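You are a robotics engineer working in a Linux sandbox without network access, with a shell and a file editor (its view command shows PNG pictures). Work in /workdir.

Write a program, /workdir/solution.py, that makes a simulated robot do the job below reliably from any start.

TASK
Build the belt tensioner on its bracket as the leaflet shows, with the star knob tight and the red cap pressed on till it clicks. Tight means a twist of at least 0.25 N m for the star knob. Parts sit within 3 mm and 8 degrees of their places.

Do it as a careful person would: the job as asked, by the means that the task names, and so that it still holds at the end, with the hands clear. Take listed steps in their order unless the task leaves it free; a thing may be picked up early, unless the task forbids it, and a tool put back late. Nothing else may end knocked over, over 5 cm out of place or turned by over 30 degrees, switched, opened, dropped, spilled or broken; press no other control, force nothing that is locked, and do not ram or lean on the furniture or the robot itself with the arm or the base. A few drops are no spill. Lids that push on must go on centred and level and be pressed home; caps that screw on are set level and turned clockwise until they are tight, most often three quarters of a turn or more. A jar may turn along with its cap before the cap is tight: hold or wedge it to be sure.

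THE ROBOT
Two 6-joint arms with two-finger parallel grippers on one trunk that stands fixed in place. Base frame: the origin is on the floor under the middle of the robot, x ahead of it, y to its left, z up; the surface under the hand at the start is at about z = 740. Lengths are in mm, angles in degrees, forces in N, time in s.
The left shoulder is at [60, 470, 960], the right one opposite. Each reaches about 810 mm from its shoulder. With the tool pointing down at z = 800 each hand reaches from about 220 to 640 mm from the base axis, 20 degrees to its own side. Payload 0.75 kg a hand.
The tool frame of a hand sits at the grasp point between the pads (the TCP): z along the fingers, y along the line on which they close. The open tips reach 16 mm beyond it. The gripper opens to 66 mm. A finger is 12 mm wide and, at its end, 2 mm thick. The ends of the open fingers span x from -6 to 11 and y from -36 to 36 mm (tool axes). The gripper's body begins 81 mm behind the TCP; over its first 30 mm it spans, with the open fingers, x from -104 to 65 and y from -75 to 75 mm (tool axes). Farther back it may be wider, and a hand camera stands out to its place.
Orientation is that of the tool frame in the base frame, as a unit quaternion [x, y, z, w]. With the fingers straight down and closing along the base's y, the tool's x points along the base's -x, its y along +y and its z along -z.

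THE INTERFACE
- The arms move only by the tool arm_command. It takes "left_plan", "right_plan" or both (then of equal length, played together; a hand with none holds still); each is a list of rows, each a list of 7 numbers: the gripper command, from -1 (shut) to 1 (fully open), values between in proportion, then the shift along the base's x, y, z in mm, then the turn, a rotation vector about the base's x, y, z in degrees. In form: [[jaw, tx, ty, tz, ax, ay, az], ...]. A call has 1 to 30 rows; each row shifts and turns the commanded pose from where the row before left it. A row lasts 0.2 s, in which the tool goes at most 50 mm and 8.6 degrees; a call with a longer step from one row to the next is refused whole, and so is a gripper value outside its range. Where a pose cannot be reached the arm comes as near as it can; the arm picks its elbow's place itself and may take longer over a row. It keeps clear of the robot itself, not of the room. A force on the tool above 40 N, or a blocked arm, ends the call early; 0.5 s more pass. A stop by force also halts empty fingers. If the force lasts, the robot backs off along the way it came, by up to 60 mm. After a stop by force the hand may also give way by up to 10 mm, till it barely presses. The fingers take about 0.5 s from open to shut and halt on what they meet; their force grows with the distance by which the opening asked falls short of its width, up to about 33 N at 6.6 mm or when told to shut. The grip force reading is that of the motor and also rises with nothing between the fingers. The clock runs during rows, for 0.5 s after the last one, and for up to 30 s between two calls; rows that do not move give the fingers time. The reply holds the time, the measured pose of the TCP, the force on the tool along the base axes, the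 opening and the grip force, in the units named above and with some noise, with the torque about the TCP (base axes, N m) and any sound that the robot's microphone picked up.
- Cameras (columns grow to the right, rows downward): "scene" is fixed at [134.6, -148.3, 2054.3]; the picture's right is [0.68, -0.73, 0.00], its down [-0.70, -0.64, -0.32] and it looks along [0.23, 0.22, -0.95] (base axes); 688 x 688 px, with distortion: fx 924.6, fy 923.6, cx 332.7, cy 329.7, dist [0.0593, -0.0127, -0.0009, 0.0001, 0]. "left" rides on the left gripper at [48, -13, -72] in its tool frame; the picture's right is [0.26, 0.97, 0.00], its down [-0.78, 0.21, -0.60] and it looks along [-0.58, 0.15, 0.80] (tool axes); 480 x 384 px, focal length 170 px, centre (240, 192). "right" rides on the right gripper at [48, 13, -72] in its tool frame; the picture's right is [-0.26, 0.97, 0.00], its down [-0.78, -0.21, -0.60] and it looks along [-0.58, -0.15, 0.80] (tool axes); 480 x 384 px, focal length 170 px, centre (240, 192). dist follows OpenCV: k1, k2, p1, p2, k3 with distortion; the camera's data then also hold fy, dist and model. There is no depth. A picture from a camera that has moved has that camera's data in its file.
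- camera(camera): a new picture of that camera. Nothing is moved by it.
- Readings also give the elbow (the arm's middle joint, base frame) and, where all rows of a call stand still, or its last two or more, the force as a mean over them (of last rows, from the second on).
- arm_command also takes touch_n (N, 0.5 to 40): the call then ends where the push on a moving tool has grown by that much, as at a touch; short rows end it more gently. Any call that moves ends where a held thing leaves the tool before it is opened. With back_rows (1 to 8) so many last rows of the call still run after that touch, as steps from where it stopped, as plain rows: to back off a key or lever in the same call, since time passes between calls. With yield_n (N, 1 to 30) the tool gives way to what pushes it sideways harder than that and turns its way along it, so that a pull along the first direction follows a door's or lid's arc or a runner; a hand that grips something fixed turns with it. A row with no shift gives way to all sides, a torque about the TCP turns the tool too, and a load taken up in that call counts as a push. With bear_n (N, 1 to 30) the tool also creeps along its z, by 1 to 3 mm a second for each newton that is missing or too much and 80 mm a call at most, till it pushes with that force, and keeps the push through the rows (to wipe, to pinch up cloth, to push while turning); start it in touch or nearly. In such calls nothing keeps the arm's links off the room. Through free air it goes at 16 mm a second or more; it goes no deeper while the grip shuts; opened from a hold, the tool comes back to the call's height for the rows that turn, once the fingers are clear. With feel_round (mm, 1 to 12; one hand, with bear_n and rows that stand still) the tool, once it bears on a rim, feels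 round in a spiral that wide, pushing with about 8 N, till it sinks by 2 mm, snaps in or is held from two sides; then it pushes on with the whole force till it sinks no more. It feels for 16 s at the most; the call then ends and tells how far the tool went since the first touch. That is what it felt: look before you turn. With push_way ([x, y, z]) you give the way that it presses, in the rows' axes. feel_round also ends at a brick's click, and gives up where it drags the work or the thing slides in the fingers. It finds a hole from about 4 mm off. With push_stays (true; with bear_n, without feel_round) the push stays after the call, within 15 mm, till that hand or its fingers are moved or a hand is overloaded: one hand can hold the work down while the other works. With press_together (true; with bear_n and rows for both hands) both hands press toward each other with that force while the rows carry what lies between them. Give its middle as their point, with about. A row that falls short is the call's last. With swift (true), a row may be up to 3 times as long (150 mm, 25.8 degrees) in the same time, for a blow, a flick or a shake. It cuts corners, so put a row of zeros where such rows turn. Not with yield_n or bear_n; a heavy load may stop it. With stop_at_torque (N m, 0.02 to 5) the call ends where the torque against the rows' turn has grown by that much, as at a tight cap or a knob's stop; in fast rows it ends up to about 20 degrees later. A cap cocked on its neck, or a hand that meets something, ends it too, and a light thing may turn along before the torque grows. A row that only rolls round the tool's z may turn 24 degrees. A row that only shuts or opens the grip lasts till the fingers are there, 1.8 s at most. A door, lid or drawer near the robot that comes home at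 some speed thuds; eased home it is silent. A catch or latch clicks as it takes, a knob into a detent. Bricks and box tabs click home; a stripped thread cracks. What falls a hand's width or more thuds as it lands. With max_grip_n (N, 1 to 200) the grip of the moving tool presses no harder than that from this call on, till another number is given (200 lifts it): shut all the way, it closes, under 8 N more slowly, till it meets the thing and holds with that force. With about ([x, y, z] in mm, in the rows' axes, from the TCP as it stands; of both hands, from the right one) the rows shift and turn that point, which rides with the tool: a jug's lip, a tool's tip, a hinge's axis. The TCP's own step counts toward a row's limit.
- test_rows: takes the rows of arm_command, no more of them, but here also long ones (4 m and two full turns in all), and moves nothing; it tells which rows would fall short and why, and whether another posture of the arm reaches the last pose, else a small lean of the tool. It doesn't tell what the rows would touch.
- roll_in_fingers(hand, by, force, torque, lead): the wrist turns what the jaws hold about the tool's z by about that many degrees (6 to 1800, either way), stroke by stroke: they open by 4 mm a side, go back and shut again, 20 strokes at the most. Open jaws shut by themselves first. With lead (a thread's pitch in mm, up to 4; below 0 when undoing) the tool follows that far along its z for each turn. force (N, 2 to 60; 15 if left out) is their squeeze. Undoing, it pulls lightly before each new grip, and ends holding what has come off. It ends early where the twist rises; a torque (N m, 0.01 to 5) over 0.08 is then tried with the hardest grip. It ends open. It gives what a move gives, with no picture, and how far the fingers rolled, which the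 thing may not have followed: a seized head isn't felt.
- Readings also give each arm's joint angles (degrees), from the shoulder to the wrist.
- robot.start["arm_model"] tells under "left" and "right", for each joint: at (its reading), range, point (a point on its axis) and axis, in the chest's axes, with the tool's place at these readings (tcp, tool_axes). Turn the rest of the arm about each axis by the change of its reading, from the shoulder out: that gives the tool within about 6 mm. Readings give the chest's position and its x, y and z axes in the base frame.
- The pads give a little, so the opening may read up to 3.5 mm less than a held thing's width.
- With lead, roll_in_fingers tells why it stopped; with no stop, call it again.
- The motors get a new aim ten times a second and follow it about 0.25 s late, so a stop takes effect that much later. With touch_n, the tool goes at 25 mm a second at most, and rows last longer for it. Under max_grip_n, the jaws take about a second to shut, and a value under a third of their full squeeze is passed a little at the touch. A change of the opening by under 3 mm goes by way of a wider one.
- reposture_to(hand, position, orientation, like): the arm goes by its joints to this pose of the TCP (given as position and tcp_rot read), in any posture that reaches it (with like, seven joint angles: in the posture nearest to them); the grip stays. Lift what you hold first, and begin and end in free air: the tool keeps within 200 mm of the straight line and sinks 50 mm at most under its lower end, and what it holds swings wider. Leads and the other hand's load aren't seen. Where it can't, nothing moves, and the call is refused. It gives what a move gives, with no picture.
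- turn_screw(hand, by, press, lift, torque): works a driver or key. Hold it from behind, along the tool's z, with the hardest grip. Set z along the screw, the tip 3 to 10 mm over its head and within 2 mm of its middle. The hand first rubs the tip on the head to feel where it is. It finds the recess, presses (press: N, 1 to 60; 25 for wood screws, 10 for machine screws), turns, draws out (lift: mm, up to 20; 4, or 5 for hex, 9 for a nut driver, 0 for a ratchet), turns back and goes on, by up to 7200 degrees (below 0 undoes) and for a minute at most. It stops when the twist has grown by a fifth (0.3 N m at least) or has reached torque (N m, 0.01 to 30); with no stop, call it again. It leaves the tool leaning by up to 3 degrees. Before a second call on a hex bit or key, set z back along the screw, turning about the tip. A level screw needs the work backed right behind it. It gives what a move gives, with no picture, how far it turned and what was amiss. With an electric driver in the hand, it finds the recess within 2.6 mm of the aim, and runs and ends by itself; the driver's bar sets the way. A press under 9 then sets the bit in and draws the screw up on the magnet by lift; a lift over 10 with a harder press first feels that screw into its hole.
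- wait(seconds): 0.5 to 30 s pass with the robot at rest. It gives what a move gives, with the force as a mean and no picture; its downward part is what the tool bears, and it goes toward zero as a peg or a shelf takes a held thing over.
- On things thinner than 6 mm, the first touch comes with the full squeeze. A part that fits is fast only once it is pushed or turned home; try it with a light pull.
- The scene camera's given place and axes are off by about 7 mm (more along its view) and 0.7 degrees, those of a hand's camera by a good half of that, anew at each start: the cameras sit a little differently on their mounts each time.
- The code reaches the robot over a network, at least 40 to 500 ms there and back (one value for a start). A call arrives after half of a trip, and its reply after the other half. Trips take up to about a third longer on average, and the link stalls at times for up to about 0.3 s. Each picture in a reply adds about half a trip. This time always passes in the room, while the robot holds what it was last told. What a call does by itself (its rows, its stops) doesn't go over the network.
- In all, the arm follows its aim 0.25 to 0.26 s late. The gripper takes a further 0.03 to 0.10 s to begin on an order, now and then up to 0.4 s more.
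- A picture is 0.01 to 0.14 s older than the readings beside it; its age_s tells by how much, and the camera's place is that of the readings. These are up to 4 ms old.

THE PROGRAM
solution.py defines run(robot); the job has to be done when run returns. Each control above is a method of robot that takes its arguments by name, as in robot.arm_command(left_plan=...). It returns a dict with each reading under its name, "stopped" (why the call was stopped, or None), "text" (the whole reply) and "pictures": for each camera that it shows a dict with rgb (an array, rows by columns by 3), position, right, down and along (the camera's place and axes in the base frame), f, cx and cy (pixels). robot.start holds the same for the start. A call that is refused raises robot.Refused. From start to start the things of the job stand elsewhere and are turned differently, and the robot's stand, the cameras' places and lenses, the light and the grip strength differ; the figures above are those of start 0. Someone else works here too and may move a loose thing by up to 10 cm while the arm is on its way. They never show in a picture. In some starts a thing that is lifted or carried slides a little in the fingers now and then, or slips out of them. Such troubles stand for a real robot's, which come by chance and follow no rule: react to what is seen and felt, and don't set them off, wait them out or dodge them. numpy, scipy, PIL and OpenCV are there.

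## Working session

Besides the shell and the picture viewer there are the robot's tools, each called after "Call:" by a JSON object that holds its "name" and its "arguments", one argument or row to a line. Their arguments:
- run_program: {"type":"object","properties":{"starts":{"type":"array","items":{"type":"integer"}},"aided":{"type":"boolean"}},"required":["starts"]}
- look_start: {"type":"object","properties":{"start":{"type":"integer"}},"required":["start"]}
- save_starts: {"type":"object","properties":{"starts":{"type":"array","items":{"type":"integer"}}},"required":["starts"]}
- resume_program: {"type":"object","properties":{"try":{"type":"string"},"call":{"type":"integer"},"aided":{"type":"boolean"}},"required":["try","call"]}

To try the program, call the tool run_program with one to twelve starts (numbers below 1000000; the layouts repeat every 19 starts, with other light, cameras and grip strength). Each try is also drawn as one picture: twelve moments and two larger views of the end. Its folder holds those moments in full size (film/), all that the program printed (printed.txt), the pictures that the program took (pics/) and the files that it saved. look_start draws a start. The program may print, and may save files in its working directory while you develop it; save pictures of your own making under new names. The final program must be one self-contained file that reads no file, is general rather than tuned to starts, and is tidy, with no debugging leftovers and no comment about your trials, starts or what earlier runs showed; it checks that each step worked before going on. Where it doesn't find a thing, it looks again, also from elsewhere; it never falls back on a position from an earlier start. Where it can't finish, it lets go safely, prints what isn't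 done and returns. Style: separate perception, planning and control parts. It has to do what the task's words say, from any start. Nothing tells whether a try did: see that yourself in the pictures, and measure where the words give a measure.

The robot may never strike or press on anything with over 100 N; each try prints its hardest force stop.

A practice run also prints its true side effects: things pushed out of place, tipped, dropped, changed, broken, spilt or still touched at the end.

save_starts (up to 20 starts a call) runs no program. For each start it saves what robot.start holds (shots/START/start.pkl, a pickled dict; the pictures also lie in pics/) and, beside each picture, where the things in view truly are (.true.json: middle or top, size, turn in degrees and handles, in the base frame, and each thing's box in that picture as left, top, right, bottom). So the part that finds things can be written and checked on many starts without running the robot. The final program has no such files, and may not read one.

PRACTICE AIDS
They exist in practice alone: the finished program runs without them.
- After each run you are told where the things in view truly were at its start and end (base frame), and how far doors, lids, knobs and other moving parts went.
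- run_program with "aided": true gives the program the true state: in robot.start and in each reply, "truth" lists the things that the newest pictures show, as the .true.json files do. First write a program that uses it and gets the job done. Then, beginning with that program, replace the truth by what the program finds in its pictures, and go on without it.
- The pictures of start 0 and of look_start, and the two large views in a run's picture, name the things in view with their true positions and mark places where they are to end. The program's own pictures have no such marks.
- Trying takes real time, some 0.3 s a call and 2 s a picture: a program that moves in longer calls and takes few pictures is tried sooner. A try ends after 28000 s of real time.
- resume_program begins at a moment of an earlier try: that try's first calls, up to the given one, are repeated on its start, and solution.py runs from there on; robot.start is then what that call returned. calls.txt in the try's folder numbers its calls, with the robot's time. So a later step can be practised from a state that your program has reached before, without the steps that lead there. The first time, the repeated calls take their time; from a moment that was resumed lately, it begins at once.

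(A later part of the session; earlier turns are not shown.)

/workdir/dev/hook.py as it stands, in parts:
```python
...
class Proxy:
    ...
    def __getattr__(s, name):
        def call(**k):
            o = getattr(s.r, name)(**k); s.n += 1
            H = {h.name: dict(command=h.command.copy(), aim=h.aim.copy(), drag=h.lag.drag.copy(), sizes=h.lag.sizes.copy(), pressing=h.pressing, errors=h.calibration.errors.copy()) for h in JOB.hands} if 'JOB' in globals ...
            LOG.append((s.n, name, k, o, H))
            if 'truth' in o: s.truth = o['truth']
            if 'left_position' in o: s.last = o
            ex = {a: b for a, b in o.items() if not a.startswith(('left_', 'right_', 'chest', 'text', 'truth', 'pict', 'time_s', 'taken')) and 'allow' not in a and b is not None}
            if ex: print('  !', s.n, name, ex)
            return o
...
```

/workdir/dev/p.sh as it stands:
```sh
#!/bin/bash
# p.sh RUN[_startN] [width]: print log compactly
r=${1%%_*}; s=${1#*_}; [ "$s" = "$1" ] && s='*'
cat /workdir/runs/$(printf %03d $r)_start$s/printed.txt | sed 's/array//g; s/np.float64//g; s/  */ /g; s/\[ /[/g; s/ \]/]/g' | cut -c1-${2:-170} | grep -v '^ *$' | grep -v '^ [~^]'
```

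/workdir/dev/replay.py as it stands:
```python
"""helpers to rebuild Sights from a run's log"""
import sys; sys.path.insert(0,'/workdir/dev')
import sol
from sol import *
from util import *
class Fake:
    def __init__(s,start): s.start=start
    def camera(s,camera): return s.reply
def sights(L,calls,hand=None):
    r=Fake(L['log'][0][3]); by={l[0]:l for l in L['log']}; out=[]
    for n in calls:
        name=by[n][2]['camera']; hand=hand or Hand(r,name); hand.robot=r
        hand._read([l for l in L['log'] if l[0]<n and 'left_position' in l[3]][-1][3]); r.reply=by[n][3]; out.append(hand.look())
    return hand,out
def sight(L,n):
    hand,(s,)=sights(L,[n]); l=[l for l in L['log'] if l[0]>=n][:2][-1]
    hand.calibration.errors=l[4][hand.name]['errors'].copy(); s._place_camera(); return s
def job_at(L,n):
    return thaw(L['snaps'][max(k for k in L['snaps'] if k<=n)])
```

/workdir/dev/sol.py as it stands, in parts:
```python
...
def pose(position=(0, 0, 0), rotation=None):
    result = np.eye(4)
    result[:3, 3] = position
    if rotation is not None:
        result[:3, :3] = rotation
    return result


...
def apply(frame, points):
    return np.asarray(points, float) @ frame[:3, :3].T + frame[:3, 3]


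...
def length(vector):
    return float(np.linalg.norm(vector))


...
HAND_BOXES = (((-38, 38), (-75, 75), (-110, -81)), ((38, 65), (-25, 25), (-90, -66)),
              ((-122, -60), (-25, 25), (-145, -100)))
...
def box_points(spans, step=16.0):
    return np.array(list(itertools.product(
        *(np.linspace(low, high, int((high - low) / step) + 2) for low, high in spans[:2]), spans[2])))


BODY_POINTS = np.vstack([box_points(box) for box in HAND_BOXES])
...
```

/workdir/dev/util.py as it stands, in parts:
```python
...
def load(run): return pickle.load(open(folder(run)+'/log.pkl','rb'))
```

Call:
{"name": "run_program", "arguments": {
  "starts": [39,41,42,43,44,45,46,47,49,51,53,55],
  "aided": true
}}

```text
start 39: the program ran to its end; ended at 574 s after 299 calls; force stops 0; side effects: none; picture: runs/029_start39/film.png
truly, at the start (base frame, mm): flanged bush middle [392.0, 263.0, 750.0], turned 119.0 degrees; tensioner arm middle [573.0, 404.0, 771.0], turned 45.0 degrees; clamp washer middle [676.0, 212.0, 744.0], turned -52.0 degrees; axle spacer middle [370.0, -147.0, 745.0], turned 133.0 degrees; sealed bearing middle [434.0, -57.0, 745.0], turned -134.0 degrees; flanged idler middle [600.0, -150.0, 755.0], turned -53.0 degrees; sealed bearing middle [398.0, 165.0, 745.0], turned 81.0 degrees; star knob middle [552.0, 307.0, 752.0], turned 164.0 degrees; retaining cap middle [610.0, 95.0, 747.0], turned -53.0 degrees
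truly, at the end (base frame, mm): tensioner arm middle [520.0, 151.0, 787.0], turned -90.0 degrees; clamp washer middle [520.0, 194.0, 774.0], turned -74.0 degrees; sealed bearing middle [520.0, 105.0, 805.0], turned -71.0 degrees; flanged idler middle [520.0, 105.0, 795.0], turned 27.0 degrees; star knob middle [520.0, 195.0, 789.0], turned 81.0 degrees; retaining cap middle [520.0, 105.0, 818.0], turned -36.0 degrees

start 41: the program ran to its end; ended at 506 s after 230 calls; force stops 0; side effects: none; picture: runs/029_start41/film.png
truly, at the start (base frame, mm): flanged bush middle [539.0, 254.0, 750.0], turned 109.0 degrees; tensioner arm middle [300.0, 23.0, 771.0], turned -75.0 degrees; clamp washer middle [648.0, 330.0, 744.0], turned 171.0 degrees; axle spacer middle [615.0, 17.0, 745.0], turned 33.0 degrees; sealed bearing middle [389.0, -412.0, 745.0], turned 61.0 degrees; flanged idler middle [498.0, -267.0, 755.0], turned 161.0 degrees; sealed bearing middle [268.0, -195.0, 745.0], turned -43.0 degrees; star knob middle [421.0, 20.0, 752.0], turned -79.0 degrees; retaining cap middle [357.0, -211.0, 747.0], turned 32.0 degrees
truly, at the end (base frame, mm): tensioner arm middle [520.0, -49.0, 787.0], turned -90.0 degrees; clamp washer middle [520.0, -6.0, 774.0], turned 128.0 degrees; axle spacer middle [521.0, -95.0, 775.0], turned -44.0 degrees; sealed bearing middle [389.0, -412.0, 745.0], turned 61.0 degrees; flanged idler middle [498.0, -267.0, 755.0], turned 161.0 degrees; sealed bearing middle [268.0, -195.0, 745.0], turned -43.0 degrees; star knob middle [520.0, -5.0, 789.0], turned -177.0 degrees; retaining cap middle [357.0, -211.0, 747.0], turned 32.0 degrees

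start 42: the program ran to its end; ended at 57 s after 33 calls; force stops 0; side effects: none; picture: runs/029_start42/film.png
truly, at the start (base frame, mm): flanged bush middle [303.0, 228.0, 750.0], turned -19.0 degrees; tensioner arm middle [472.0, 72.0, 771.0], turned -133.0 degrees; clamp washer middle [610.0, 310.0, 744.0], turned 77.0 degrees; axle spacer middle [385.0, -104.0, 745.0], turned 165.0 degrees; sealed bearing middle [584.0, -275.0, 745.0], turned -41.0 degrees; flanged idler middle [729.0, -351.0, 755.0], turned -129.0 degrees; sealed bearing middle [372.0, -194.0, 745.0], turned 35.0 degrees; star knob middle [459.0, 203.0, 752.0], turned -65.0 degrees; retaining cap middle [666.0, -171.0, 747.0], turned -81.0 degrees
truly, at the end (base frame, mm): flanged bush middle [303.0, 228.0, 750.0], turned -19.0 degrees; tensioner arm middle [382.0, 65.0, 771.0], turned -141.0 degrees; clamp washer middle [610.0, 310.0, 744.0], turned 77.0 degrees; axle spacer middle [385.0, -104.0, 745.0], turned 165.0 degrees; sealed bearing middle [584.0, -275.0, 745.0], turned -41.0 degrees; flanged idler middle [729.0, -351.0, 755.0], turned -129.0 degrees; sealed bearing middle [372.0, -194.0, 745.0], turned 35.0 degrees; star knob middle [459.0, 203.0, 752.0], turned -65.0 degrees; retaining cap middle [666.0, -171.0, 747.0], turned -81.0 degrees

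start 43: the program ran to its end; ended at 462 s after 262 calls; force stops 1, the hardest at 40 N; side effects: none; picture: runs/029_start43/film.png
truly, at the start (base frame, mm): flanged bush middle [688.0, 315.0, 750.0], turned -124.0 degrees; tensioner arm middle [382.0, 380.0, 771.0], turned 73.0 degrees; clamp washer middle [470.0, 232.0, 744.0], turned -52.0 degrees; axle spacer middle [549.0, 188.0, 745.0], turned -106.0 degrees; sealed bearing middle [534.0, -162.0, 745.0], turned 146.0 degrees; flanged idler middle [611.0, -96.0, 755.0], turned 64.0 degrees; sealed bearing middle [447.0, -253.0, 745.0], turned 129.0 degrees; star knob middle [574.0, 253.0, 752.0], turned 70.0 degrees; retaining cap middle [429.0, 78.0, 747.0], turned -59.0 degrees
truly, at the end (base frame, mm): tensioner arm middle [520.0, 51.0, 787.0], turned -90.0 degrees; clamp washer middle [520.0, 94.0, 774.0], turned -45.0 degrees; axle spacer middle [521.0, 5.0, 775.0], turned -109.0 degrees; sealed bearing middle [521.0, 6.0, 805.0], turned 151.0 degrees; flanged idler middle [521.0, 6.0, 795.0], turned 78.0 degrees; star knob middle [520.0, 95.0, 789.0], turned -18.0 degrees; retaining cap middle [521.0, 5.0, 818.0], turned -65.0 degrees

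start 44: the program ran to its end; ended at 542 s after 301 calls; force stops 0; side effects: none; picture: runs/029_start44/film.png
truly, at the start (base frame, mm): flanged bush middle [431.0, 98.0, 750.0], turned -78.0 degrees; tensioner arm middle [459.0, 399.0, 771.0], turned -162.0 degrees; clamp washer middle [398.0, -95.0, 744.0], turned -137.0 degrees; axle spacer middle [543.0, -358.0, 745.0], turned 70.0 degrees; sealed bearing middle [574.0, -183.0, 745.0], turned 125.0 degrees; flanged idler middle [613.0, -311.0, 755.0], turned -44.0 degrees; sealed bearing middle [440.0, -360.0, 745.0], turned 167.0 degrees; star knob middle [572.0, 62.0, 752.0], turned 51.0 degrees; retaining cap middle [316.0, -182.0, 747.0], turned -50.0 degrees
truly, at the end (base frame, mm): tensioner arm middle [520.0, -49.0, 787.0], turned -90.0 degrees; clamp washer middle [520.0, -4.0, 774.0], turned -157.0 degrees; sealed bearing middle [520.0, -95.0, 805.0], turned 141.0 degrees; flanged idler middle [520.0, -95.0, 795.0], turned -5.0 degrees; star knob middle [520.0, -5.0, 789.0], turned -26.0 degrees; retaining cap middle [520.0, -94.0, 818.0], turned -82.0 degrees

start 45: the program ran to its end; ended at 586 s after 289 calls; force stops 0; side effects: none; picture: runs/029_start45/film.png
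truly, at the start (base frame, mm): flanged bush middle [488.0, 267.0, 750.0], turned -28.0 degrees; tensioner arm middle [518.0, 45.0, 771.0], turned 163.0 degrees; clamp washer middle [646.0, -212.0, 744.0], turned 32.0 degrees; axle spacer middle [610.0, -107.0, 745.0], turned 91.0 degrees; sealed bearing middle [433.0, -288.0, 745.0], turned 179.0 degrees; flanged idler middle [473.0, -396.0, 755.0], turned 103.0 degrees; sealed bearing middle [415.0, -138.0, 745.0], turned -42.0 degrees; star knob middle [283.0, 39.0, 752.0], turned 35.0 degrees; retaining cap middle [585.0, -321.0, 747.0], turned 45.0 degrees
truly, at the end (base frame, mm): flanged bush middle [520.0, -105.0, 760.0], turned -102.0 degrees; tensioner arm middle [520.0, -149.0, 787.0], turned -90.0 degrees; clamp washer middle [520.0, -105.0, 774.0], turned 57.0 degrees; axle spacer middle [520.0, -195.0, 775.0], turned 104.0 degrees; sealed bearing middle [520.0, -194.0, 805.0], turned -159.0 degrees; flanged idler middle [520.0, -195.0, 795.0], turned 111.0 degrees; sealed bearing middle [520.0, -195.0, 785.0], turned -46.0 degrees; star knob middle [520.0, -105.0, 789.0], turned -81.0 degrees; retaining cap middle [520.0, -195.0, 818.0], turned 66.0 degrees

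start 46: the program ran to its end; ended at 569 s after 261 calls; force stops 0; side effects: none; picture: runs/029_start46/film.png
truly, at the start (base frame, mm): flanged bush middle [349.0, 165.0, 750.0], turned 68.0 degrees; tensioner arm middle [577.0, 307.0, 771.0], turned -154.0 degrees; clamp washer middle [583.0, 215.0, 744.0], turned 73.0 degrees; axle spacer middle [628.0, -65.0, 745.0], turned 30.0 degrees; sealed bearing middle [405.0, 186.0, 745.0], turned 4.0 degrees; flanged idler middle [527.0, -139.0, 755.0], turned 0.0 degrees; sealed bearing middle [442.0, -145.0, 745.0], turned 59.0 degrees; star knob middle [435.0, -53.0, 752.0], turned 85.0 degrees; retaining cap middle [513.0, 195.0, 747.0], turned 142.0 degrees
truly, at the end (base frame, mm): tensioner arm middle [520.0, 51.0, 787.0], turned -90.0 degrees; clamp washer middle [520.0, 94.0, 774.0], turned 52.0 degrees; flanged idler middle [521.0, 6.0, 795.0], turned 22.0 degrees; sealed bearing middle [520.0, 6.0, 805.0], turned 45.0 degrees; star knob middle [520.0, 95.0, 789.0], turned 25.0 degrees; retaining cap middle [520.0, 5.0, 818.0], turned 115.0 degrees

start 47: the program ran to its end; ended at 166 s after 65 calls; force stops 0; side effects: none; picture: runs/029_start47/film.png
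truly, at the start (base frame, mm): flanged bush middle [578.0, 124.0, 750.0], turned 70.0 degrees; tensioner arm middle [429.0, 374.0, 771.0], turned 167.0 degrees; clamp washer middle [413.0, 237.0, 744.0], turned -55.0 degrees; axle spacer middle [350.0, -123.0, 745.0], turned 71.0 degrees; sealed bearing middle [538.0, -192.0, 745.0], turned 30.0 degrees; flanged idler middle [639.0, -41.0, 755.0], turned 32.0 degrees; sealed bearing middle [585.0, -249.0, 745.0], turned 1.0 degrees; star knob middle [434.0, 120.0, 752.0], turned 70.0 degrees; retaining cap middle [434.0, -257.0, 747.0], turned -6.0 degrees
truly, at the end (base frame, mm): flanged bush middle [520.0, -5.0, 760.0], turned 65.0 degrees; tensioner arm middle [325.0, 27.0, 771.0], turned -4.0 degrees; clamp washer middle [413.0, 237.0, 744.0], turned -55.0 degrees; axle spacer middle [350.0, -123.0, 745.0], turned 71.0 degrees; sealed bearing middle [538.0, -192.0, 745.0], turned 30.0 degrees; flanged idler middle [639.0, -41.0, 755.0], turned 32.0 degrees; sealed bearing middle [585.0, -249.0, 745.0], turned 1.0 degrees; star knob middle [434.0, 120.0, 752.0], turned 70.0 degrees; retaining cap middle [434.0, -257.0, 747.0], turned -6.0 degrees

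start 49: the program ran to its end; ended at 619 s after 305 calls; force stops 0; side effects: none; picture: runs/029_start49/film.png
truly, at the start (base frame, mm): flanged bush middle [363.0, 83.0, 750.0], turned 5.0 degrees; tensioner arm middle [601.0, 131.0, 771.0], turned -29.0 degrees; clamp washer middle [466.0, 202.0, 744.0], turned 11.0 degrees; axle spacer middle [581.0, -197.0, 745.0], turned 30.0 degrees; sealed bearing middle [314.0, -64.0, 745.0], turned -92.0 degrees; flanged idler middle [468.0, -337.0, 755.0], turned 111.0 degrees; sealed bearing middle [555.0, -257.0, 745.0], turned 114.0 degrees; star knob middle [393.0, 283.0, 752.0], turned -91.0 degrees; retaining cap middle [613.0, 51.0, 747.0], turned 94.0 degrees
truly, at the end (base frame, mm): tensioner arm middle [520.0, -50.0, 787.0], turned -90.0 degrees; clamp washer middle [520.0, -5.0, 774.0], turned -23.0 degrees; flanged idler middle [520.0, -95.0, 795.0], turned 157.0 degrees; sealed bearing middle [520.0, -95.0, 805.0], turned 134.0 degrees; star knob middle [520.0, -5.0, 789.0], turned 123.0 degrees; retaining cap middle [520.0, -95.0, 818.0], turned 28.0 degrees

start 51: the program ran to its end; ended at 575 s after 304 calls; force stops 0; side effects: none; picture: runs/029_start51/film.png
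truly, at the start (base frame, mm): flanged bush middle [405.0, 70.0, 750.0], turned 23.0 degrees; tensioner arm middle [522.0, 191.0, 771.0], turned -65.0 degrees; clamp washer middle [609.0, 371.0, 744.0], turned 23.0 degrees; axle spacer middle [597.0, -291.0, 745.0], turned 61.0 degrees; sealed bearing middle [489.0, -190.0, 745.0], turned 70.0 degrees; flanged idler middle [351.0, -47.0, 755.0], turned 138.0 degrees; sealed bearing middle [576.0, -178.0, 745.0], turned 93.0 degrees; star knob middle [655.0, 181.0, 752.0], turned 10.0 degrees; retaining cap middle [331.0, -147.0, 747.0], turned 84.0 degrees; leaflet middle [781.0, -125.0, 873.0], turned -98.0 degrees
truly, at the end (base frame, mm): tensioner arm middle [520.0, -49.0, 787.0], turned -90.0 degrees; clamp washer middle [520.0, -5.0, 774.0], turned -31.0 degrees; sealed bearing middle [520.0, -95.0, 785.0], turned 62.0 degrees; flanged idler middle [520.0, -95.0, 795.0], turned 115.0 degrees; sealed bearing middle [520.0, -95.0, 805.0], turned 100.0 degrees; star knob middle [520.0, -5.0, 789.0], turned -75.0 degrees; retaining cap middle [520.0, -95.0, 818.0], turned 97.0 degrees

start 53: the program ran to its end; ended at 458 s after 268 calls; force stops 0; side effects: none; picture: runs/029_start53/film.png
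truly, at the start (base frame, mm): flanged bush middle [690.0, 228.0, 750.0], turned -147.0 degrees; tensioner arm middle [515.0, 336.0, 771.0], turned -133.0 degrees; clamp washer middle [621.0, 89.0, 744.0], turned 130.0 degrees; axle spacer middle [441.0, -52.0, 745.0], turned -100.0 degrees; sealed bearing middle [518.0, -27.0, 745.0], turned 173.0 degrees; flanged idler middle [553.0, -192.0, 755.0], turned 96.0 degrees; sealed bearing middle [375.0, -148.0, 745.0], turned 86.0 degrees; star knob middle [301.0, 289.0, 752.0], turned -42.0 degrees; retaining cap middle [394.0, 90.0, 747.0], turned -113.0 degrees
truly, at the end (base frame, mm): tensioner arm middle [520.0, 150.0, 787.0], turned -90.0 degrees; clamp washer middle [520.0, 194.0, 774.0], turned 156.0 degrees; flanged idler middle [520.0, 105.0, 795.0], turned -173.0 degrees; sealed bearing middle [520.0, 105.0, 805.0], turned 92.0 degrees; star knob middle [520.0, 195.0, 789.0], turned -134.0 degrees; retaining cap middle [520.0, 105.0, 818.0], turned -113.0 degrees

start 55: the program ran to its end; ended at 312 s after 200 calls; force stops 0; side effects: none; picture: runs/029_start55/film.png
truly, at the start (base frame, mm): flanged bush middle [391.0, 30.0, 750.0], turned -101.0 degrees; tensioner arm middle [605.0, 276.0, 771.0], turned -48.0 degrees; clamp washer middle [453.0, 312.0, 744.0], turned -128.0 degrees; axle spacer middle [501.0, -17.0, 745.0], turned 89.0 degrees; sealed bearing middle [517.0, -79.0, 745.0], turned -177.0 degrees; flanged idler middle [634.0, 137.0, 755.0], turned -147.0 degrees; sealed bearing middle [436.0, -82.0, 745.0], turned 112.0 degrees; star knob middle [724.0, 343.0, 752.0], turned 129.0 degrees; retaining cap middle [516.0, 250.0, 747.0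], turned -47.0 degrees
truly, at the end (base frame, mm): tensioner arm middle [520.0, 101.0, 787.0], turned -89.0 degrees; clamp washer middle [521.0, 145.0, 774.0], turned -121.0 degrees; axle spacer middle [501.0, -17.0, 745.0], turned 89.0 degrees; sealed bearing middle [517.0, -79.0, 745.0], turned -177.0 degrees; flanged idler middle [634.0, 137.0, 755.0], turned -147.0 degrees; sealed bearing middle [436.0, -82.0, 745.0], turned 112.0 degrees; star knob middle [724.0, 343.0, 752.0], turned 129.0 degrees; retaining cap middle [516.0, 250.0, 747.0], turned -47.0 degrees
```

```bash
cd /workdir && cat > dev/ev.sh <<'EOF'
#!/bin/bash
# ev.sh RUN : the notable events of all starts of a run
for d in /workdir/runs/$(printf %03d $1)_start*; do s=${d##*start}; echo "--- $s $(/workdir/dev/p.sh $1_$s | grep ': end' | cut -c4-)"
/workdir/dev/p.sh $1_$s 400 | sed 's/ \[(\[.*//' | grep "Trouble\|Error\|^ !\|None$\|None \[\]\|searched\|tight False\|Not done\|EVENT" | grep -v "\] arm \|{'heard': 'snap'}" | cut -c1-${2:-150} | head -${3:-14}; done
EOF
chmod +x dev/ev.sh; dev/ev.sh 29
```

```text
--- 39 call 299 real 1305s: end
Trouble: the right hand does not see the bracket.
[238] locate sealed bearing 0/124 [417.5 -45. 740.] None
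--- 41 call 230 real 1041s: end
[62] seated 133/133 77/129 None
[170] locate axle spacer 0/64 [370.98 -604.28 740.] None
 ! 211 arm_command {'right hand out of reach, approached as far as the arm can': "row 2 (row 2: the arm would meet the robot's body; short by 5.0 mm a
 ! 213 arm_command {'right hand out of reach, approached as far as the arm can': "row 1 (row 1: the arm would meet the robot's body; short by 6.0 mm a
Trouble: the fingers missed the sealed bearing.
 ! 218 arm_command {'right hand out of reach, approached as far as the arm can': "row 3 (row 3: the arm would meet the robot's body; short by 13.0 mm 
 ! 220 arm_command {'right hand out of reach, approached as far as the arm can': "row 1 (row 1: the arm would meet the robot's body; short by 6.0 mm a
Trouble: the fingers missed the sealed bearing.
 ! 225 arm_command {'right hand out of reach, approached as far as the arm can': "row 3 (row 3: the arm would meet the robot's body; short by 14.0 mm 
 ! 227 arm_command {'right hand out of reach, approached as far as the arm can': "row 1 (row 1: the arm would meet the robot's body; short by 5.0 mm a
Trouble: the fingers missed the sealed bearing.
--- 42 call 33 real 131s: end
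 ! 14 arm_command {'left hand out of reach, approached as far as the arm can': "row 3 (row 3: the arm would meet the robot's body; short by 13.0 mm an
 ! 16 arm_command {'left hand out of reach, approached as far as the arm can': "row 1 (row 1: the arm would meet the robot's body; short by 6.0 mm and
Trouble: the fingers missed the flanged bush.
 ! 21 arm_command {'left hand out of reach, approached as far as the arm can': "row 3 (row 3: the arm would meet the robot's body; short by 13.0 mm an
 ! 23 arm_command {'left hand out of reach, approached as far as the arm can': "row 1 (row 1: the arm would meet the robot's body; short by 4.0 mm and
Trouble: the fingers missed the flanged bush.
 ! 28 arm_command {'left hand out of reach, approached as far as the arm can': "row 3 (row 3: the arm would meet the robot's body; short by 5.0 mm and
 ! 30 arm_command {'left hand out of reach, approached as far as the arm can': "row 1 (row 1: the arm would meet the robot's body; short by 6.0 mm and
Trouble: the fingers missed the flanged bush.
--- 43 call 262 real 1083s: end
[137] seated 96/96 0/5 None
 ! 148 arm_command {'stopped': 'stopped in row 1 (left hand): the force on the tool passed its limit at 40 N (the readings are from after the stop); t
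 ! 149 arm_command {'stops so far': '1, the hardest at 40 N'}
 ! 151 arm_command {'stops so far': '1, the hardest at 40 N'}
 ! 153 arm_command {'stops so far': '1, the hardest at 40 N'}
 ! 155 arm_command {'stops so far': '1, the hardest at 40 N'}
 ! 156 arm_command {'stops so far': '1, the hardest at 40 N'}
 ! 157 arm_command {'stops so far': '1, the hardest at 40 N'}
 ! 158 arm_command {'stops so far': '1, the hardest at 40 N'}
 ! 159 arm_command {'stops so far': '1, the hardest at 40 N'}
 ! 160 arm_command {'stops so far': '1, the hardest at 40 N'}
 ! 161 arm_command {'stops so far': '1, the hardest at 40 N'}
 ! 162 arm_command {'stops so far': '1, the hardest at 40 N'}
 ! 163 arm_command {'stops so far': '1, the hardest at 40 N'}
--- 44 call 301 real 1344s: end
[213] seated 79/79 16/16 None
--- 45 call 289 real 1409s: end
[174] locate axle spacer 5/64 [609.54 -91.26 740.] None
[176] searched [609.54 -91.26 745.] [('bearing', ([413., -124.])), ('bearing', ([432., -275.])), ('cap', ([587., -307.])), ('idler', ([474., -384.]))]
[265] seated 109/109 13/58 None
--- 46 call 261 real 1250s: end
--- 47 call 65 real 367s: end
 ! 43 arm_command {'left hand out of reach, approached as far as the arm can': "row 21 (row 21: the arm would meet the robot's body; short by 9.0 mm a
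Trouble: the left arm was stopped on its way.
 ! 45 arm_command {'left hand out of reach, approached as far as the arm can': "row 5 (row 5: the arm would meet the robot's body; short by 4.0 mm and
 ! 46 arm_command {'left hand out of reach, approached as far as the arm can': "row 1 (row 1: the arm would meet the robot's body; short by 9.0 mm and
 ! 47 arm_command {'left hand out of reach, approached as far as the arm can': "row 1 (row 1: the arm would meet the robot's body; short by 8.0 mm and
 ! 53 arm_command {'left hand out of reach, approached as far as the arm can': "row 2 (row 2: the arm would meet the robot's body; short by 7.0 mm and
 ! 54 arm_command {'left hand out of reach, approached as far as the arm can': "row 1 (row 1: the arm would meet the robot's body; short by 7.0 mm and
Trouble: the fingers missed the tensioner arm.
 ! 61 arm_command {'left hand out of reach, approached as far as the arm can': "row 2 (row 2: the arm would meet the robot's body; short by 4.0 mm and
 ! 62 arm_command {'left hand out of reach, approached as far as the arm can': "row 1 (row 1: the arm would meet the robot's body; short by 10.0 mm an
Trouble: the fingers missed the tensioner arm.
 raise Trouble(f"the {self.name} arm was stopped on its way")
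<run_path>.Trouble: the left arm was stopped on its way
--- 49 call 305 real 1462s: end
--- 51 call 304 real 1289s: end
--- 53 call 268 real 1145s: end
 ! 199 arm_command {'right hand out of reach, approached as far as the arm can': "row 2 (row 2: the arm would meet the robot's body; short by 4.0 mm a
 ! 200 arm_command {'right hand out of reach, approached as far as the arm can': "row 1 (row 1: the arm would meet the robot's body; short by 10.0 mm 
--- 55 call 200 real 699s: end
[13] searched [330. 90. 740.] [('bush', ([401., 43.])), ('cap', ([528., 263.])), ('spacer', ([513., -5.])), ('washer', ([465., 327.])), ('bearing', ([
[15] searched [560. 90. 740.] [('bush', ([401., 43.])), ('cap', ([528., 263.])), ('spacer', ([513., -5.])), ('washer', ([465., 327.])), ('bearing', ([
[17] searched [330. 270. 740.] [('bush', ([401., 43.])), ('cap', ([528., 263.])), ('spacer', ([513., -5.])), ('washer', ([465., 327.])), ('bearing', (
[19] searched [560. 270. 740.] [('bush', ([401., 43.])), ('cap', ([528., 263.])), ('spacer', ([513., -5.])), ('washer', ([465., 327.])), ('bearing', (
[21] searched [330. 450. 740.] [('bush', ([401., 43.])), ('cap', ([528., 263.])), ('spacer', ([513., -5.])), ('washer', ([465., 327.])), ('bearing', (
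[23] searched [560. 450. 740.] [('bush', ([401., 43.])), ('cap', ([528., 263.])), ('spacer', ([513., -5.])), ('washer', ([465., 327.])), ('bearing', (
[34] searched [330. -90. 740.] [('bush', ([401., 43.])), ('cap', ([528., 263.])), ('spacer', ([513., -5.])), ('washer', ([465., 327.])), ('bearing', (
[36] searched [560. -90. 740.] [('bush', ([401., 43.])), ('cap', ([528., 263.])), ('spacer', ([513., -5.])), ('washer', ([465., 327.])), ('bearing', (
[38] searched [330. -270. 740.] [('bush', ([401., 43.])), ('cap', ([528., 263.])), ('spacer', ([513., -5.])), ('washer', ([465., 327.])), ('bearing', 
[40] searched [560. -270. 740.] [('bush', ([401., 43.])), ('cap', ([528., 263.])), ('spacer', ([513., -5.])), ('washer', ([465., 327.])), ('bearing', 
[42] searched [330. -450. 740.] [('bush', ([401., 43.])), ('cap', ([528., 263.])), ('spacer', ([513., -5.])), ('washer', ([465., 327.])), ('bearing', 
[44] searched [560. -450. 740.] [('bush', ([401., 43.])), ('cap', ([528., 263.])), ('spacer', ([513., -5.])), ('washer', ([465., 327.])), ('bearing', 
[119] searched [330. 90. 740.] [('cap', ([528., 263.])), ('spacer', ([513., -5.])), ('bearing', ([448., -70.])), ('bearing', ([530., -66.])), ('idler'
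[121] searched [560. 90. 740.] [('cap', ([528., 263.])), ('spacer', ([513., -5.])), ('bearing', ([448., -70.])), ('bearing', ([530., -66.])), ('idler'
```

```bash
cd /workdir && sed -i "s/and 'allow' not in a and/and 'allow' not in a and 'so far' not in a and/" dev/hook.py && cat > /tmp/t.py <<'EOF'
import sys,glob; sys.path.insert(0,'/workdir/dev')
from replay import *
rows=[]
for d in sorted(glob.glob('runs/029_*')):
    L=pickle.load(open(d+'/log.pkl','rb'))
    for n,name,k,o,H in L['log']:
        if name!='arm_command': continue
        h='left' if 'left_plan' in k else 'right'
        T=pose(o[h+'_position'],Rotation.from_quat(o[h+'_tcp_rot']).as_matrix()); P=apply(T,BODY_POINTS); bad=[v for a,v in o.items() if 'out of reach' in a]
        w=T[:3,3]-200*T[:3,2]; low=P[P[:,2]<860]
        if len(low) and low[:,0].min()<270 or bad:
            blk=apply(T,box_points(HAND_BOXES[2])); 
            rows.append((d[-2:],n,h[0],'BAD' if bad else 'ok ',np.round(T[:3,3]),'blk minx',np.round(blk[blk[:,0].argmin()]),'minz',np.round(blk[blk[:,2].argmin()]),np.round(o[h+'_joint angles'])[[0,1,3,4,5,6]]))
last=None
for r in rows:
    if r[3]=='BAD' or r[8][2]<830:
        if last is None or length(last-r[4])>3: print(*r)
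        last=r[4]
print(bad, [v for n,name,k,o,H in load('29_47')['log'] for a,v in o.items() if 'out of reach' in a][:2])
EOF
python3 /tmp/t.py | sed 's/  */ /g;s/\. / /g'; dev/p.sh 29_43 130 | sed -n '/^\[13[0-9]\]/,/^\[150\]/p' | head -30
```

```text
39 137 l ok [ 358 -152 812.] blk minx [230 -14 848.] minz [286 -9 811.] [ 66 57 54 -11 31 -160.]
39 139 l ok [ 358 -145 782.] blk minx [230 -9 822.] minz [286 -2 786.] [ 66 59 54 -14 30 -158.]
39 141 l ok [ 358 -146 764.] blk minx [229 -10 802.] minz [285 -4 766.] [ 66 61 55 -14 27 -157.]
39 144 l ok [ 364 -148 762.] blk minx [235 -13 799.] minz [291 -6 763.] [ 66 63 53 -14 27 -157.]
39 145 l ok [ 364 -148 782.] blk minx [235 -12 820.] minz [291 -6 783.] [ 66 60 53 -13 29 -159.]
39 161 l ok [385 150 776.] blk minx [250 40 854.] minz [264 54 813.] [ 55 40 92 -30 57 -58.]
39 163 l ok [388 150 754.] blk minx [251 41 832.] minz [266 54 792.] [ 55 42 92 -32 54 -56.]
39 167 l ok [384 151 778.] blk minx [250 40 856.] minz [263 54 816.] [ 55 39 92 -30 58 -58.]
39 220 l ok [335 -12 776.] blk minx [316 90 835.] minz [321 144 805.] [ 54 42 88 33 31 114.]
39 222 l ok [334 -12 800.] blk minx [316 90 858.] minz [321 145 828.] [ 54 39 88 32 34 115.]
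39 243 r ok [ 422 -163 777.] blk minx [ 248 -174 855.] minz [ 268 -175 814.] [ 48 33 104 -40 32 -95.]
39 245 r ok [ 422 -162 754.] blk minx [ 248 -175 832.] minz [ 267 -176 792.] [ 48 36 104 -43 30 -91.]
39 248 r ok [ 426 -160 779.] blk minx [ 251 -174 854.] minz [ 271 -174 814.] [ 49 33 104 -41 32 -94.]
39 250 r ok [332 -26 770.] blk minx [161 -62 849.] minz [ 196 -102 808.] [ 65 39 94 -34 32 -108.]
39 251 r ok [334 -25 763.] blk minx [164 -62 840.] minz [ 199 -102 798.] [ 65 40 94 -36 30 -106.]
39 253 r ok [332 -28 754.] blk minx [162 -66 832.] minz [ 197 -105 791.] [ 65 41 94 -36 30 -106.]
39 258 l ok [334 -12 782.] blk minx [314 90 840.] minz [318 145 810.] [ 54 41 88 34 31 114.]
39 260 l ok [335 -11 760.] blk minx [314 91 819.] minz [319 145 790.] [ 54 44 88 35 29 112.]
39 264 l ok [332 -10 783.] blk minx [314 92 842.] minz [319 147 813.] [ 54 41 88 33 32 114.]
41 44 r ok [314 6 788.] blk minx [308 -98 846.] minz [ 364 -144 813.] [ 54 40 90 40 37 106.]
41 46 r ok [314 7 764.] blk minx [307 -97 822.] minz [ 363 -143 789.] [ 54 43 90 42 34 103.]
41 49 r ok [315 9 784.] blk minx [309 -96 841.] minz [ 365 -141 808.] [ 54 41 89 40 36 106.]
41 89 l ok [409 10 819.] blk minx [220 -7 845.] minz [260 -48 810.] [ 66 51 65 -47 65 -80.]
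41 91 l ok [414 11 798.] blk minx [224 6 821.] minz [262 -38 787.] [ 66 52 69 -51 59 -78.]
41 93 l ok [412 11 768.] blk minx [222 8 794.] minz [259 -37 759.] [ 66 55 69 -52 56 -77.]
41 96 l ok [412 10 772.] blk minx [223 6 795.] minz [260 -38 761.] [ 66 55 68 -52 57 -76.]
41 98 l ok [412 8 798.] blk minx [223 7 821.] minz [260 -38 787.] [ 66 52 69 -51 58 -78.]
41 211 r BAD [ 254 -196 792.] blk minx [ 111 -100 875.] minz [ 125 -112 834.] [ 68 23 120 -30 50 -48.]
42 14 l BAD [286 232 793.] blk minx [114 217 874.] minz [143 173 832.] [ 61 16 132 -47 34 -66.]
42 21 l BAD [292 230 795.] blk minx [118 215 874.] minz [137 219 833.] [ 60 16 132 -48 34 -65.]
42 28 l BAD [293 225 796.] blk minx [119 210 873.] minz [138 214 832.] [ 61 17 132 -49 33 -64.]
43 179 r ok [ 435 -256 773.] blk minx [ 268 -205 851.] minz [ 307 -168 810.] [ 40 30 111 -44 36 -80.]
43 181 r ok [ 436 -254 755.] blk minx [ 268 -204 831.] minz [ 286 -212 791.] [ 40 33 111 -47 33 -75.]
43 182 r ok [ 439 -250 755.] blk minx [ 270 -202 830.] minz [ 288 -210 790.] [ 41 34 111 -47 33 -75.]
43 247 r ok [421 72 759.] blk minx [267 -12 834.] minz [312 -39 793.] [ 59 60 53 -13 42 -149.]
43 249 r ok [422 70 781.] blk minx [267 -11 858.] minz [312 -40 817.] [ 59 58 52 -13 45 -149.]
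44 57 l ok [308 28 778.] blk minx [276 178 823.] minz [326 181 821.] [ 55 36 98 28 30 126.]
44 58 l ok [309 28 767.] blk minx [277 178 812.] minz [327 181 810.] [ 55 37 98 28 29 126.]
44 59 l ok [313 25 761.] blk minx [280 175 805.] minz [330 178 804.] [ 55 38 97 29 28 126.]
44 64 r ok [300 14 774.] blk minx [ 281 -104 879.] minz [ 289 -141 813.] [ 59 40 91 25 29 123.]
44 66 r ok [300 11 749.] blk minx [ 281 -106 855.] minz [ 288 -144 789.] [ 59 43 91 27 27 121.]
44 69 r ok [299 16 748.] blk minx [ 281 -103 853.] minz [ 289 -139 786.] [ 59 43 90 28 27 119.]
44 70 r ok [299 16 771.] blk minx [ 281 -103 875.] minz [ 290 -139 809.] [ 59 41 90 26 29 122.]
44 281 r ok [ 312 -192 753.] blk minx [ 354 -282 819.] minz [ 391 -325 794.] [ 35 31 115 38 42 55.]
45 22 l ok [358 -15 782.] blk minx [188 36 853.] minz [207 28 813.] [ 65 44 82 -31 36 -118.]
45 23 l ok [357 -16 771.] blk minx [188 36 843.] minz [207 27 803.] [ 65 45 82 -31 35 -118.]
45 24 l ok [358 -18 766.] blk minx [188 35 836.] minz [207 26 796.] [ 65 46 82 -32 34 -117.]
45 121 r ok [287 32 790.] blk minx [327 -60 855.] minz [ 362 -104 828.] [57 46 74 30 54 92.]
45 123 r ok [286 32 765.] blk minx [326 -60 829.] minz [ 361 -104 802.] [57 49 74 31 52 91.]
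45 126 r ok [288 31 787.] blk minx [327 -61 851.] minz [ 361 -105 825.] [57 46 75 30 53 92.]
46 81 l ok [426 -57 813.] blk minx [240 -72 856.] minz [269 -24 818.] [ 65 58 50 -38 57 -101.]
46 83 l ok [426 -54 795.] blk minx [244 -63 852.] minz [272 -16 813.] [ 63 60 49 -32 56 -106.]
46 85 l ok [425 -53 764.] blk minx [243 -61 823.] minz [271 -14 784.] [ 63 63 49 -33 54 -105.]
46 88 l ok [424 -57 789.] blk minx [243 -64 849.] minz [271 -17 810.] [ 63 61 48 -31 56 -108.]
47 43 l BAD [319 32 777.] blk minx [149 25 864.] minz [166 26 823.] [ 68 41 87 -28 48 -81.]
47 45 l BAD [322 27 783.] blk minx [150 56 862.] minz [169 54 822.] [ 68 39 90 -33 43 -89.]
47 51 l ok [325 32 782.] blk minx [152 18 862.] minz [174 66 820.] [ 67 39 91 -34 42 -92.]
47 53 l BAD [326 34 778.] blk minx [153 19 858.] minz [175 67 816.] [ 67 40 91 -34 42 -92.]
47 59 l ok [323 29 784.] blk minx [150 16 864.] minz [172 64 822.] [ 68 39 90 -33 43 -92.]
47 61 l BAD [326 27 779.] blk minx [153 14 859.] minz [175 62 817.] [ 67 40 90 -33 42 -92.]
47 64 l ok [325 27 792.] blk minx [151 14 871.] minz [173 62 829.] [ 68 39 90 -33 44 -93.]
49 111 l ok [392 275 792.] blk minx [267 134 822.] minz [324 131 785.] [ 49 34 107 -45 63 -47.]
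49 113 l ok [392 275 767.] blk minx [268 133 797.] minz [325 131 762.] [ 49 38 107 -46 60 -43.]
49 115 l ok [393 275 791.] blk minx [268 133 821.] minz [325 130 786.] [ 49 34 107 -45 62 -45.]
49 214 r ok [317 -71 753.] blk minx [ 348 -166 818.] minz [ 420 -187 791.] [47 40 96 38 43 77.]
49 217 r ok [314 -72 777.] blk minx [ 346 -167 842.] minz [ 417 -187 815.] [47 37 97 35 46 81.]
51 54 l ok [294 84 777.] blk minx [266 234 826.] minz [316 235 824.] [ 53 29 111 32 27 118.]
51 55 l ok [294 84 762.] blk minx [266 233 813.] minz [316 235 811.] [ 53 32 110 32 26 117.]
51 56 l ok [296 80 765.] blk minx [265 229 813.] minz [315 231 812.] [ 53 32 110 33 25 117.]
51 57 l ok [296 79 758.] blk minx [266 229 806.] minz [316 231 805.] [ 53 32 110 34 24 115.]
51 62 r ok [294 63 777.] blk minx [272 -36 840.] minz [275 -92 812.] [ 62 46 79 22 34 133.]
51 64 r ok [295 63 756.] blk minx [274 -37 818.] minz [277 -92 790.] [ 62 48 79 25 32 130.]
51 70 r ok [294 63 775.] blk minx [272 -36 837.] minz [274 -92 809.] [ 62 46 79 24 33 132.]
51 286 r ok [ 326 -144 782.] blk minx [161 -82 856.] minz [202 -49 814.] [ 63 33 104 -36 52 -64.]
51 288 r ok [ 326 -146 759.] blk minx [160 -85 833.] minz [201 -51 791.] [ 63 36 105 -38 48 -62.]
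51 290 r ok [ 327 -145 783.] blk minx [160 -85 856.] minz [202 -51 815.] [ 63 32 105 -37 50 -64.]
53 80 l ok [293 294 788.] blk minx [170 170 866.] minz [221 156 825.] [ 54 19 130 -35 46 -46.]
53 82 l ok [295 296 764.] blk minx [171 171 840.] minz [223 158 799.] [ 53 23 130 -40 42 -40.]
53 83 l ok [296 294 768.] blk minx [171 171 845.] minz [183 186 804.] [ 53 22 130 -39 42 -40.]
53 84 l ok [293 296 764.] blk minx [170 172 841.] minz [222 158 800.] [ 53 23 130 -39 42 -41.]
53 87 l ok [295 293 791.] blk minx [172 169 868.] minz [223 155 827.] [ 54 18 130 -36 46 -46.]
53 198 r ok [317 -16 783.] blk minx [158 -91 857.] minz [175 -80 817.] [ 66 36 97 -33 28 -121.]
53 207 l ok [330 6 778.] blk minx [332 110 837.] minz [392 151 805.] [ 51 42 87 39 41 100.]
53 208 l ok [328 7 775.] blk minx [332 110 835.] minz [392 151 803.] [ 51 42 87 39 41 100.]
53 245 l ok [388 99 782.] blk minx [220 57 863.] minz [238 63 822.] [ 58 40 88 -31 51 -79.]
53 247 l ok [387 100 754.] blk minx [220 58 835.] minz [237 65 794.] [ 58 44 88 -33 49 -77.]
53 248 l ok [389 98 757.] blk minx [221 55 837.] minz [238 62 796.] [ 58 44 88 -33 49 -77.]
53 252 l ok [388 99 781.] blk minx [220 59 861.] minz [237 65 820.] [ 58 40 89 -32 51 -79.]
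[] ["row 21 (row 21: the arm would meet the robot's body; short by 9.0 mm and 3.0 degrees)", "row 5 (row 5: the arm would meet the robot's body; short by 4.0 mm and 0.0 degrees)"]
[130] turned 1410.0 0.2 35.2 [-7.0, 4.0, -0.1] [-0.25 -0.02 0.06 0.02 -0.11 0.75]
[131] turned 1440.0 0.35 35.3 [-9.7, 6.5, 0.2] [-0.14 -0.07 0.02 0.27 0.07 1.64]
[133] turned 1470.0 0.45 35.3 [9.1, -10.8, -2.1] [-0.33 0.08 -0.16 -0.62 -0.03 2.88]
[134] turned 1500.0 0.68 35.2 [10.4, -10.3, -2.3] [0.42 -0.43 -0.21 -0.71 0.28 4.68]
[135] tight True
[137] seated 96/96 0/5 None [([520.0, 95.0, 789.0], [778.0, 801.0], -18.0, 0)]
[139] seated 209/209 39/46 [0.44 -0.67 -0.21 -0.12 -0.01 20.41] [([520.0, 95.0, 789.0], [778.0, 801.0], -18.0, 0)]
== call 139 real 663s: axle spacer
[139] plan axle spacer left (27, 252, ([512.3 , 8.75, 769.5]), (0.14))
[141] locate axle spacer 60/64 [540.55 189.76 740.] [-0.06 1.56 -0.1 -0. -0. 0.] [([549.0, 188.0, 745.0], [740.0, 750.0], -106.0, 
[141] plan axle spacer left (27, 252, ([512.3 , 8.75, 769.5]), (0.14))
[143] locate axle spacer 60/64 [540.49 191.32 739.9] [-0.26 0.09 -0.12 -0. 0.01 0.] [([549.0, 188.0, 745.0], [740.0, 750.0], -106.
[147] at grip [0.14 -0.99 0.69 0.04 -0.27 -0.32]
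 ! 148 arm_command {'stopped': 'stopped in row 1 (left hand): the force on the tool passed its limit at 40 N (the readings are fro
[148] closed 17.9 32.8 [-0.95 -3.79 0.5 -0.15 -0.25 -0.08]
 ! 149 arm_command {'stops so far': '1, the hardest at 40 N'}
[150] hold 47/47 17.9 [-1.07 0.27 -1.61 -0.05 -1.11 0.]
```

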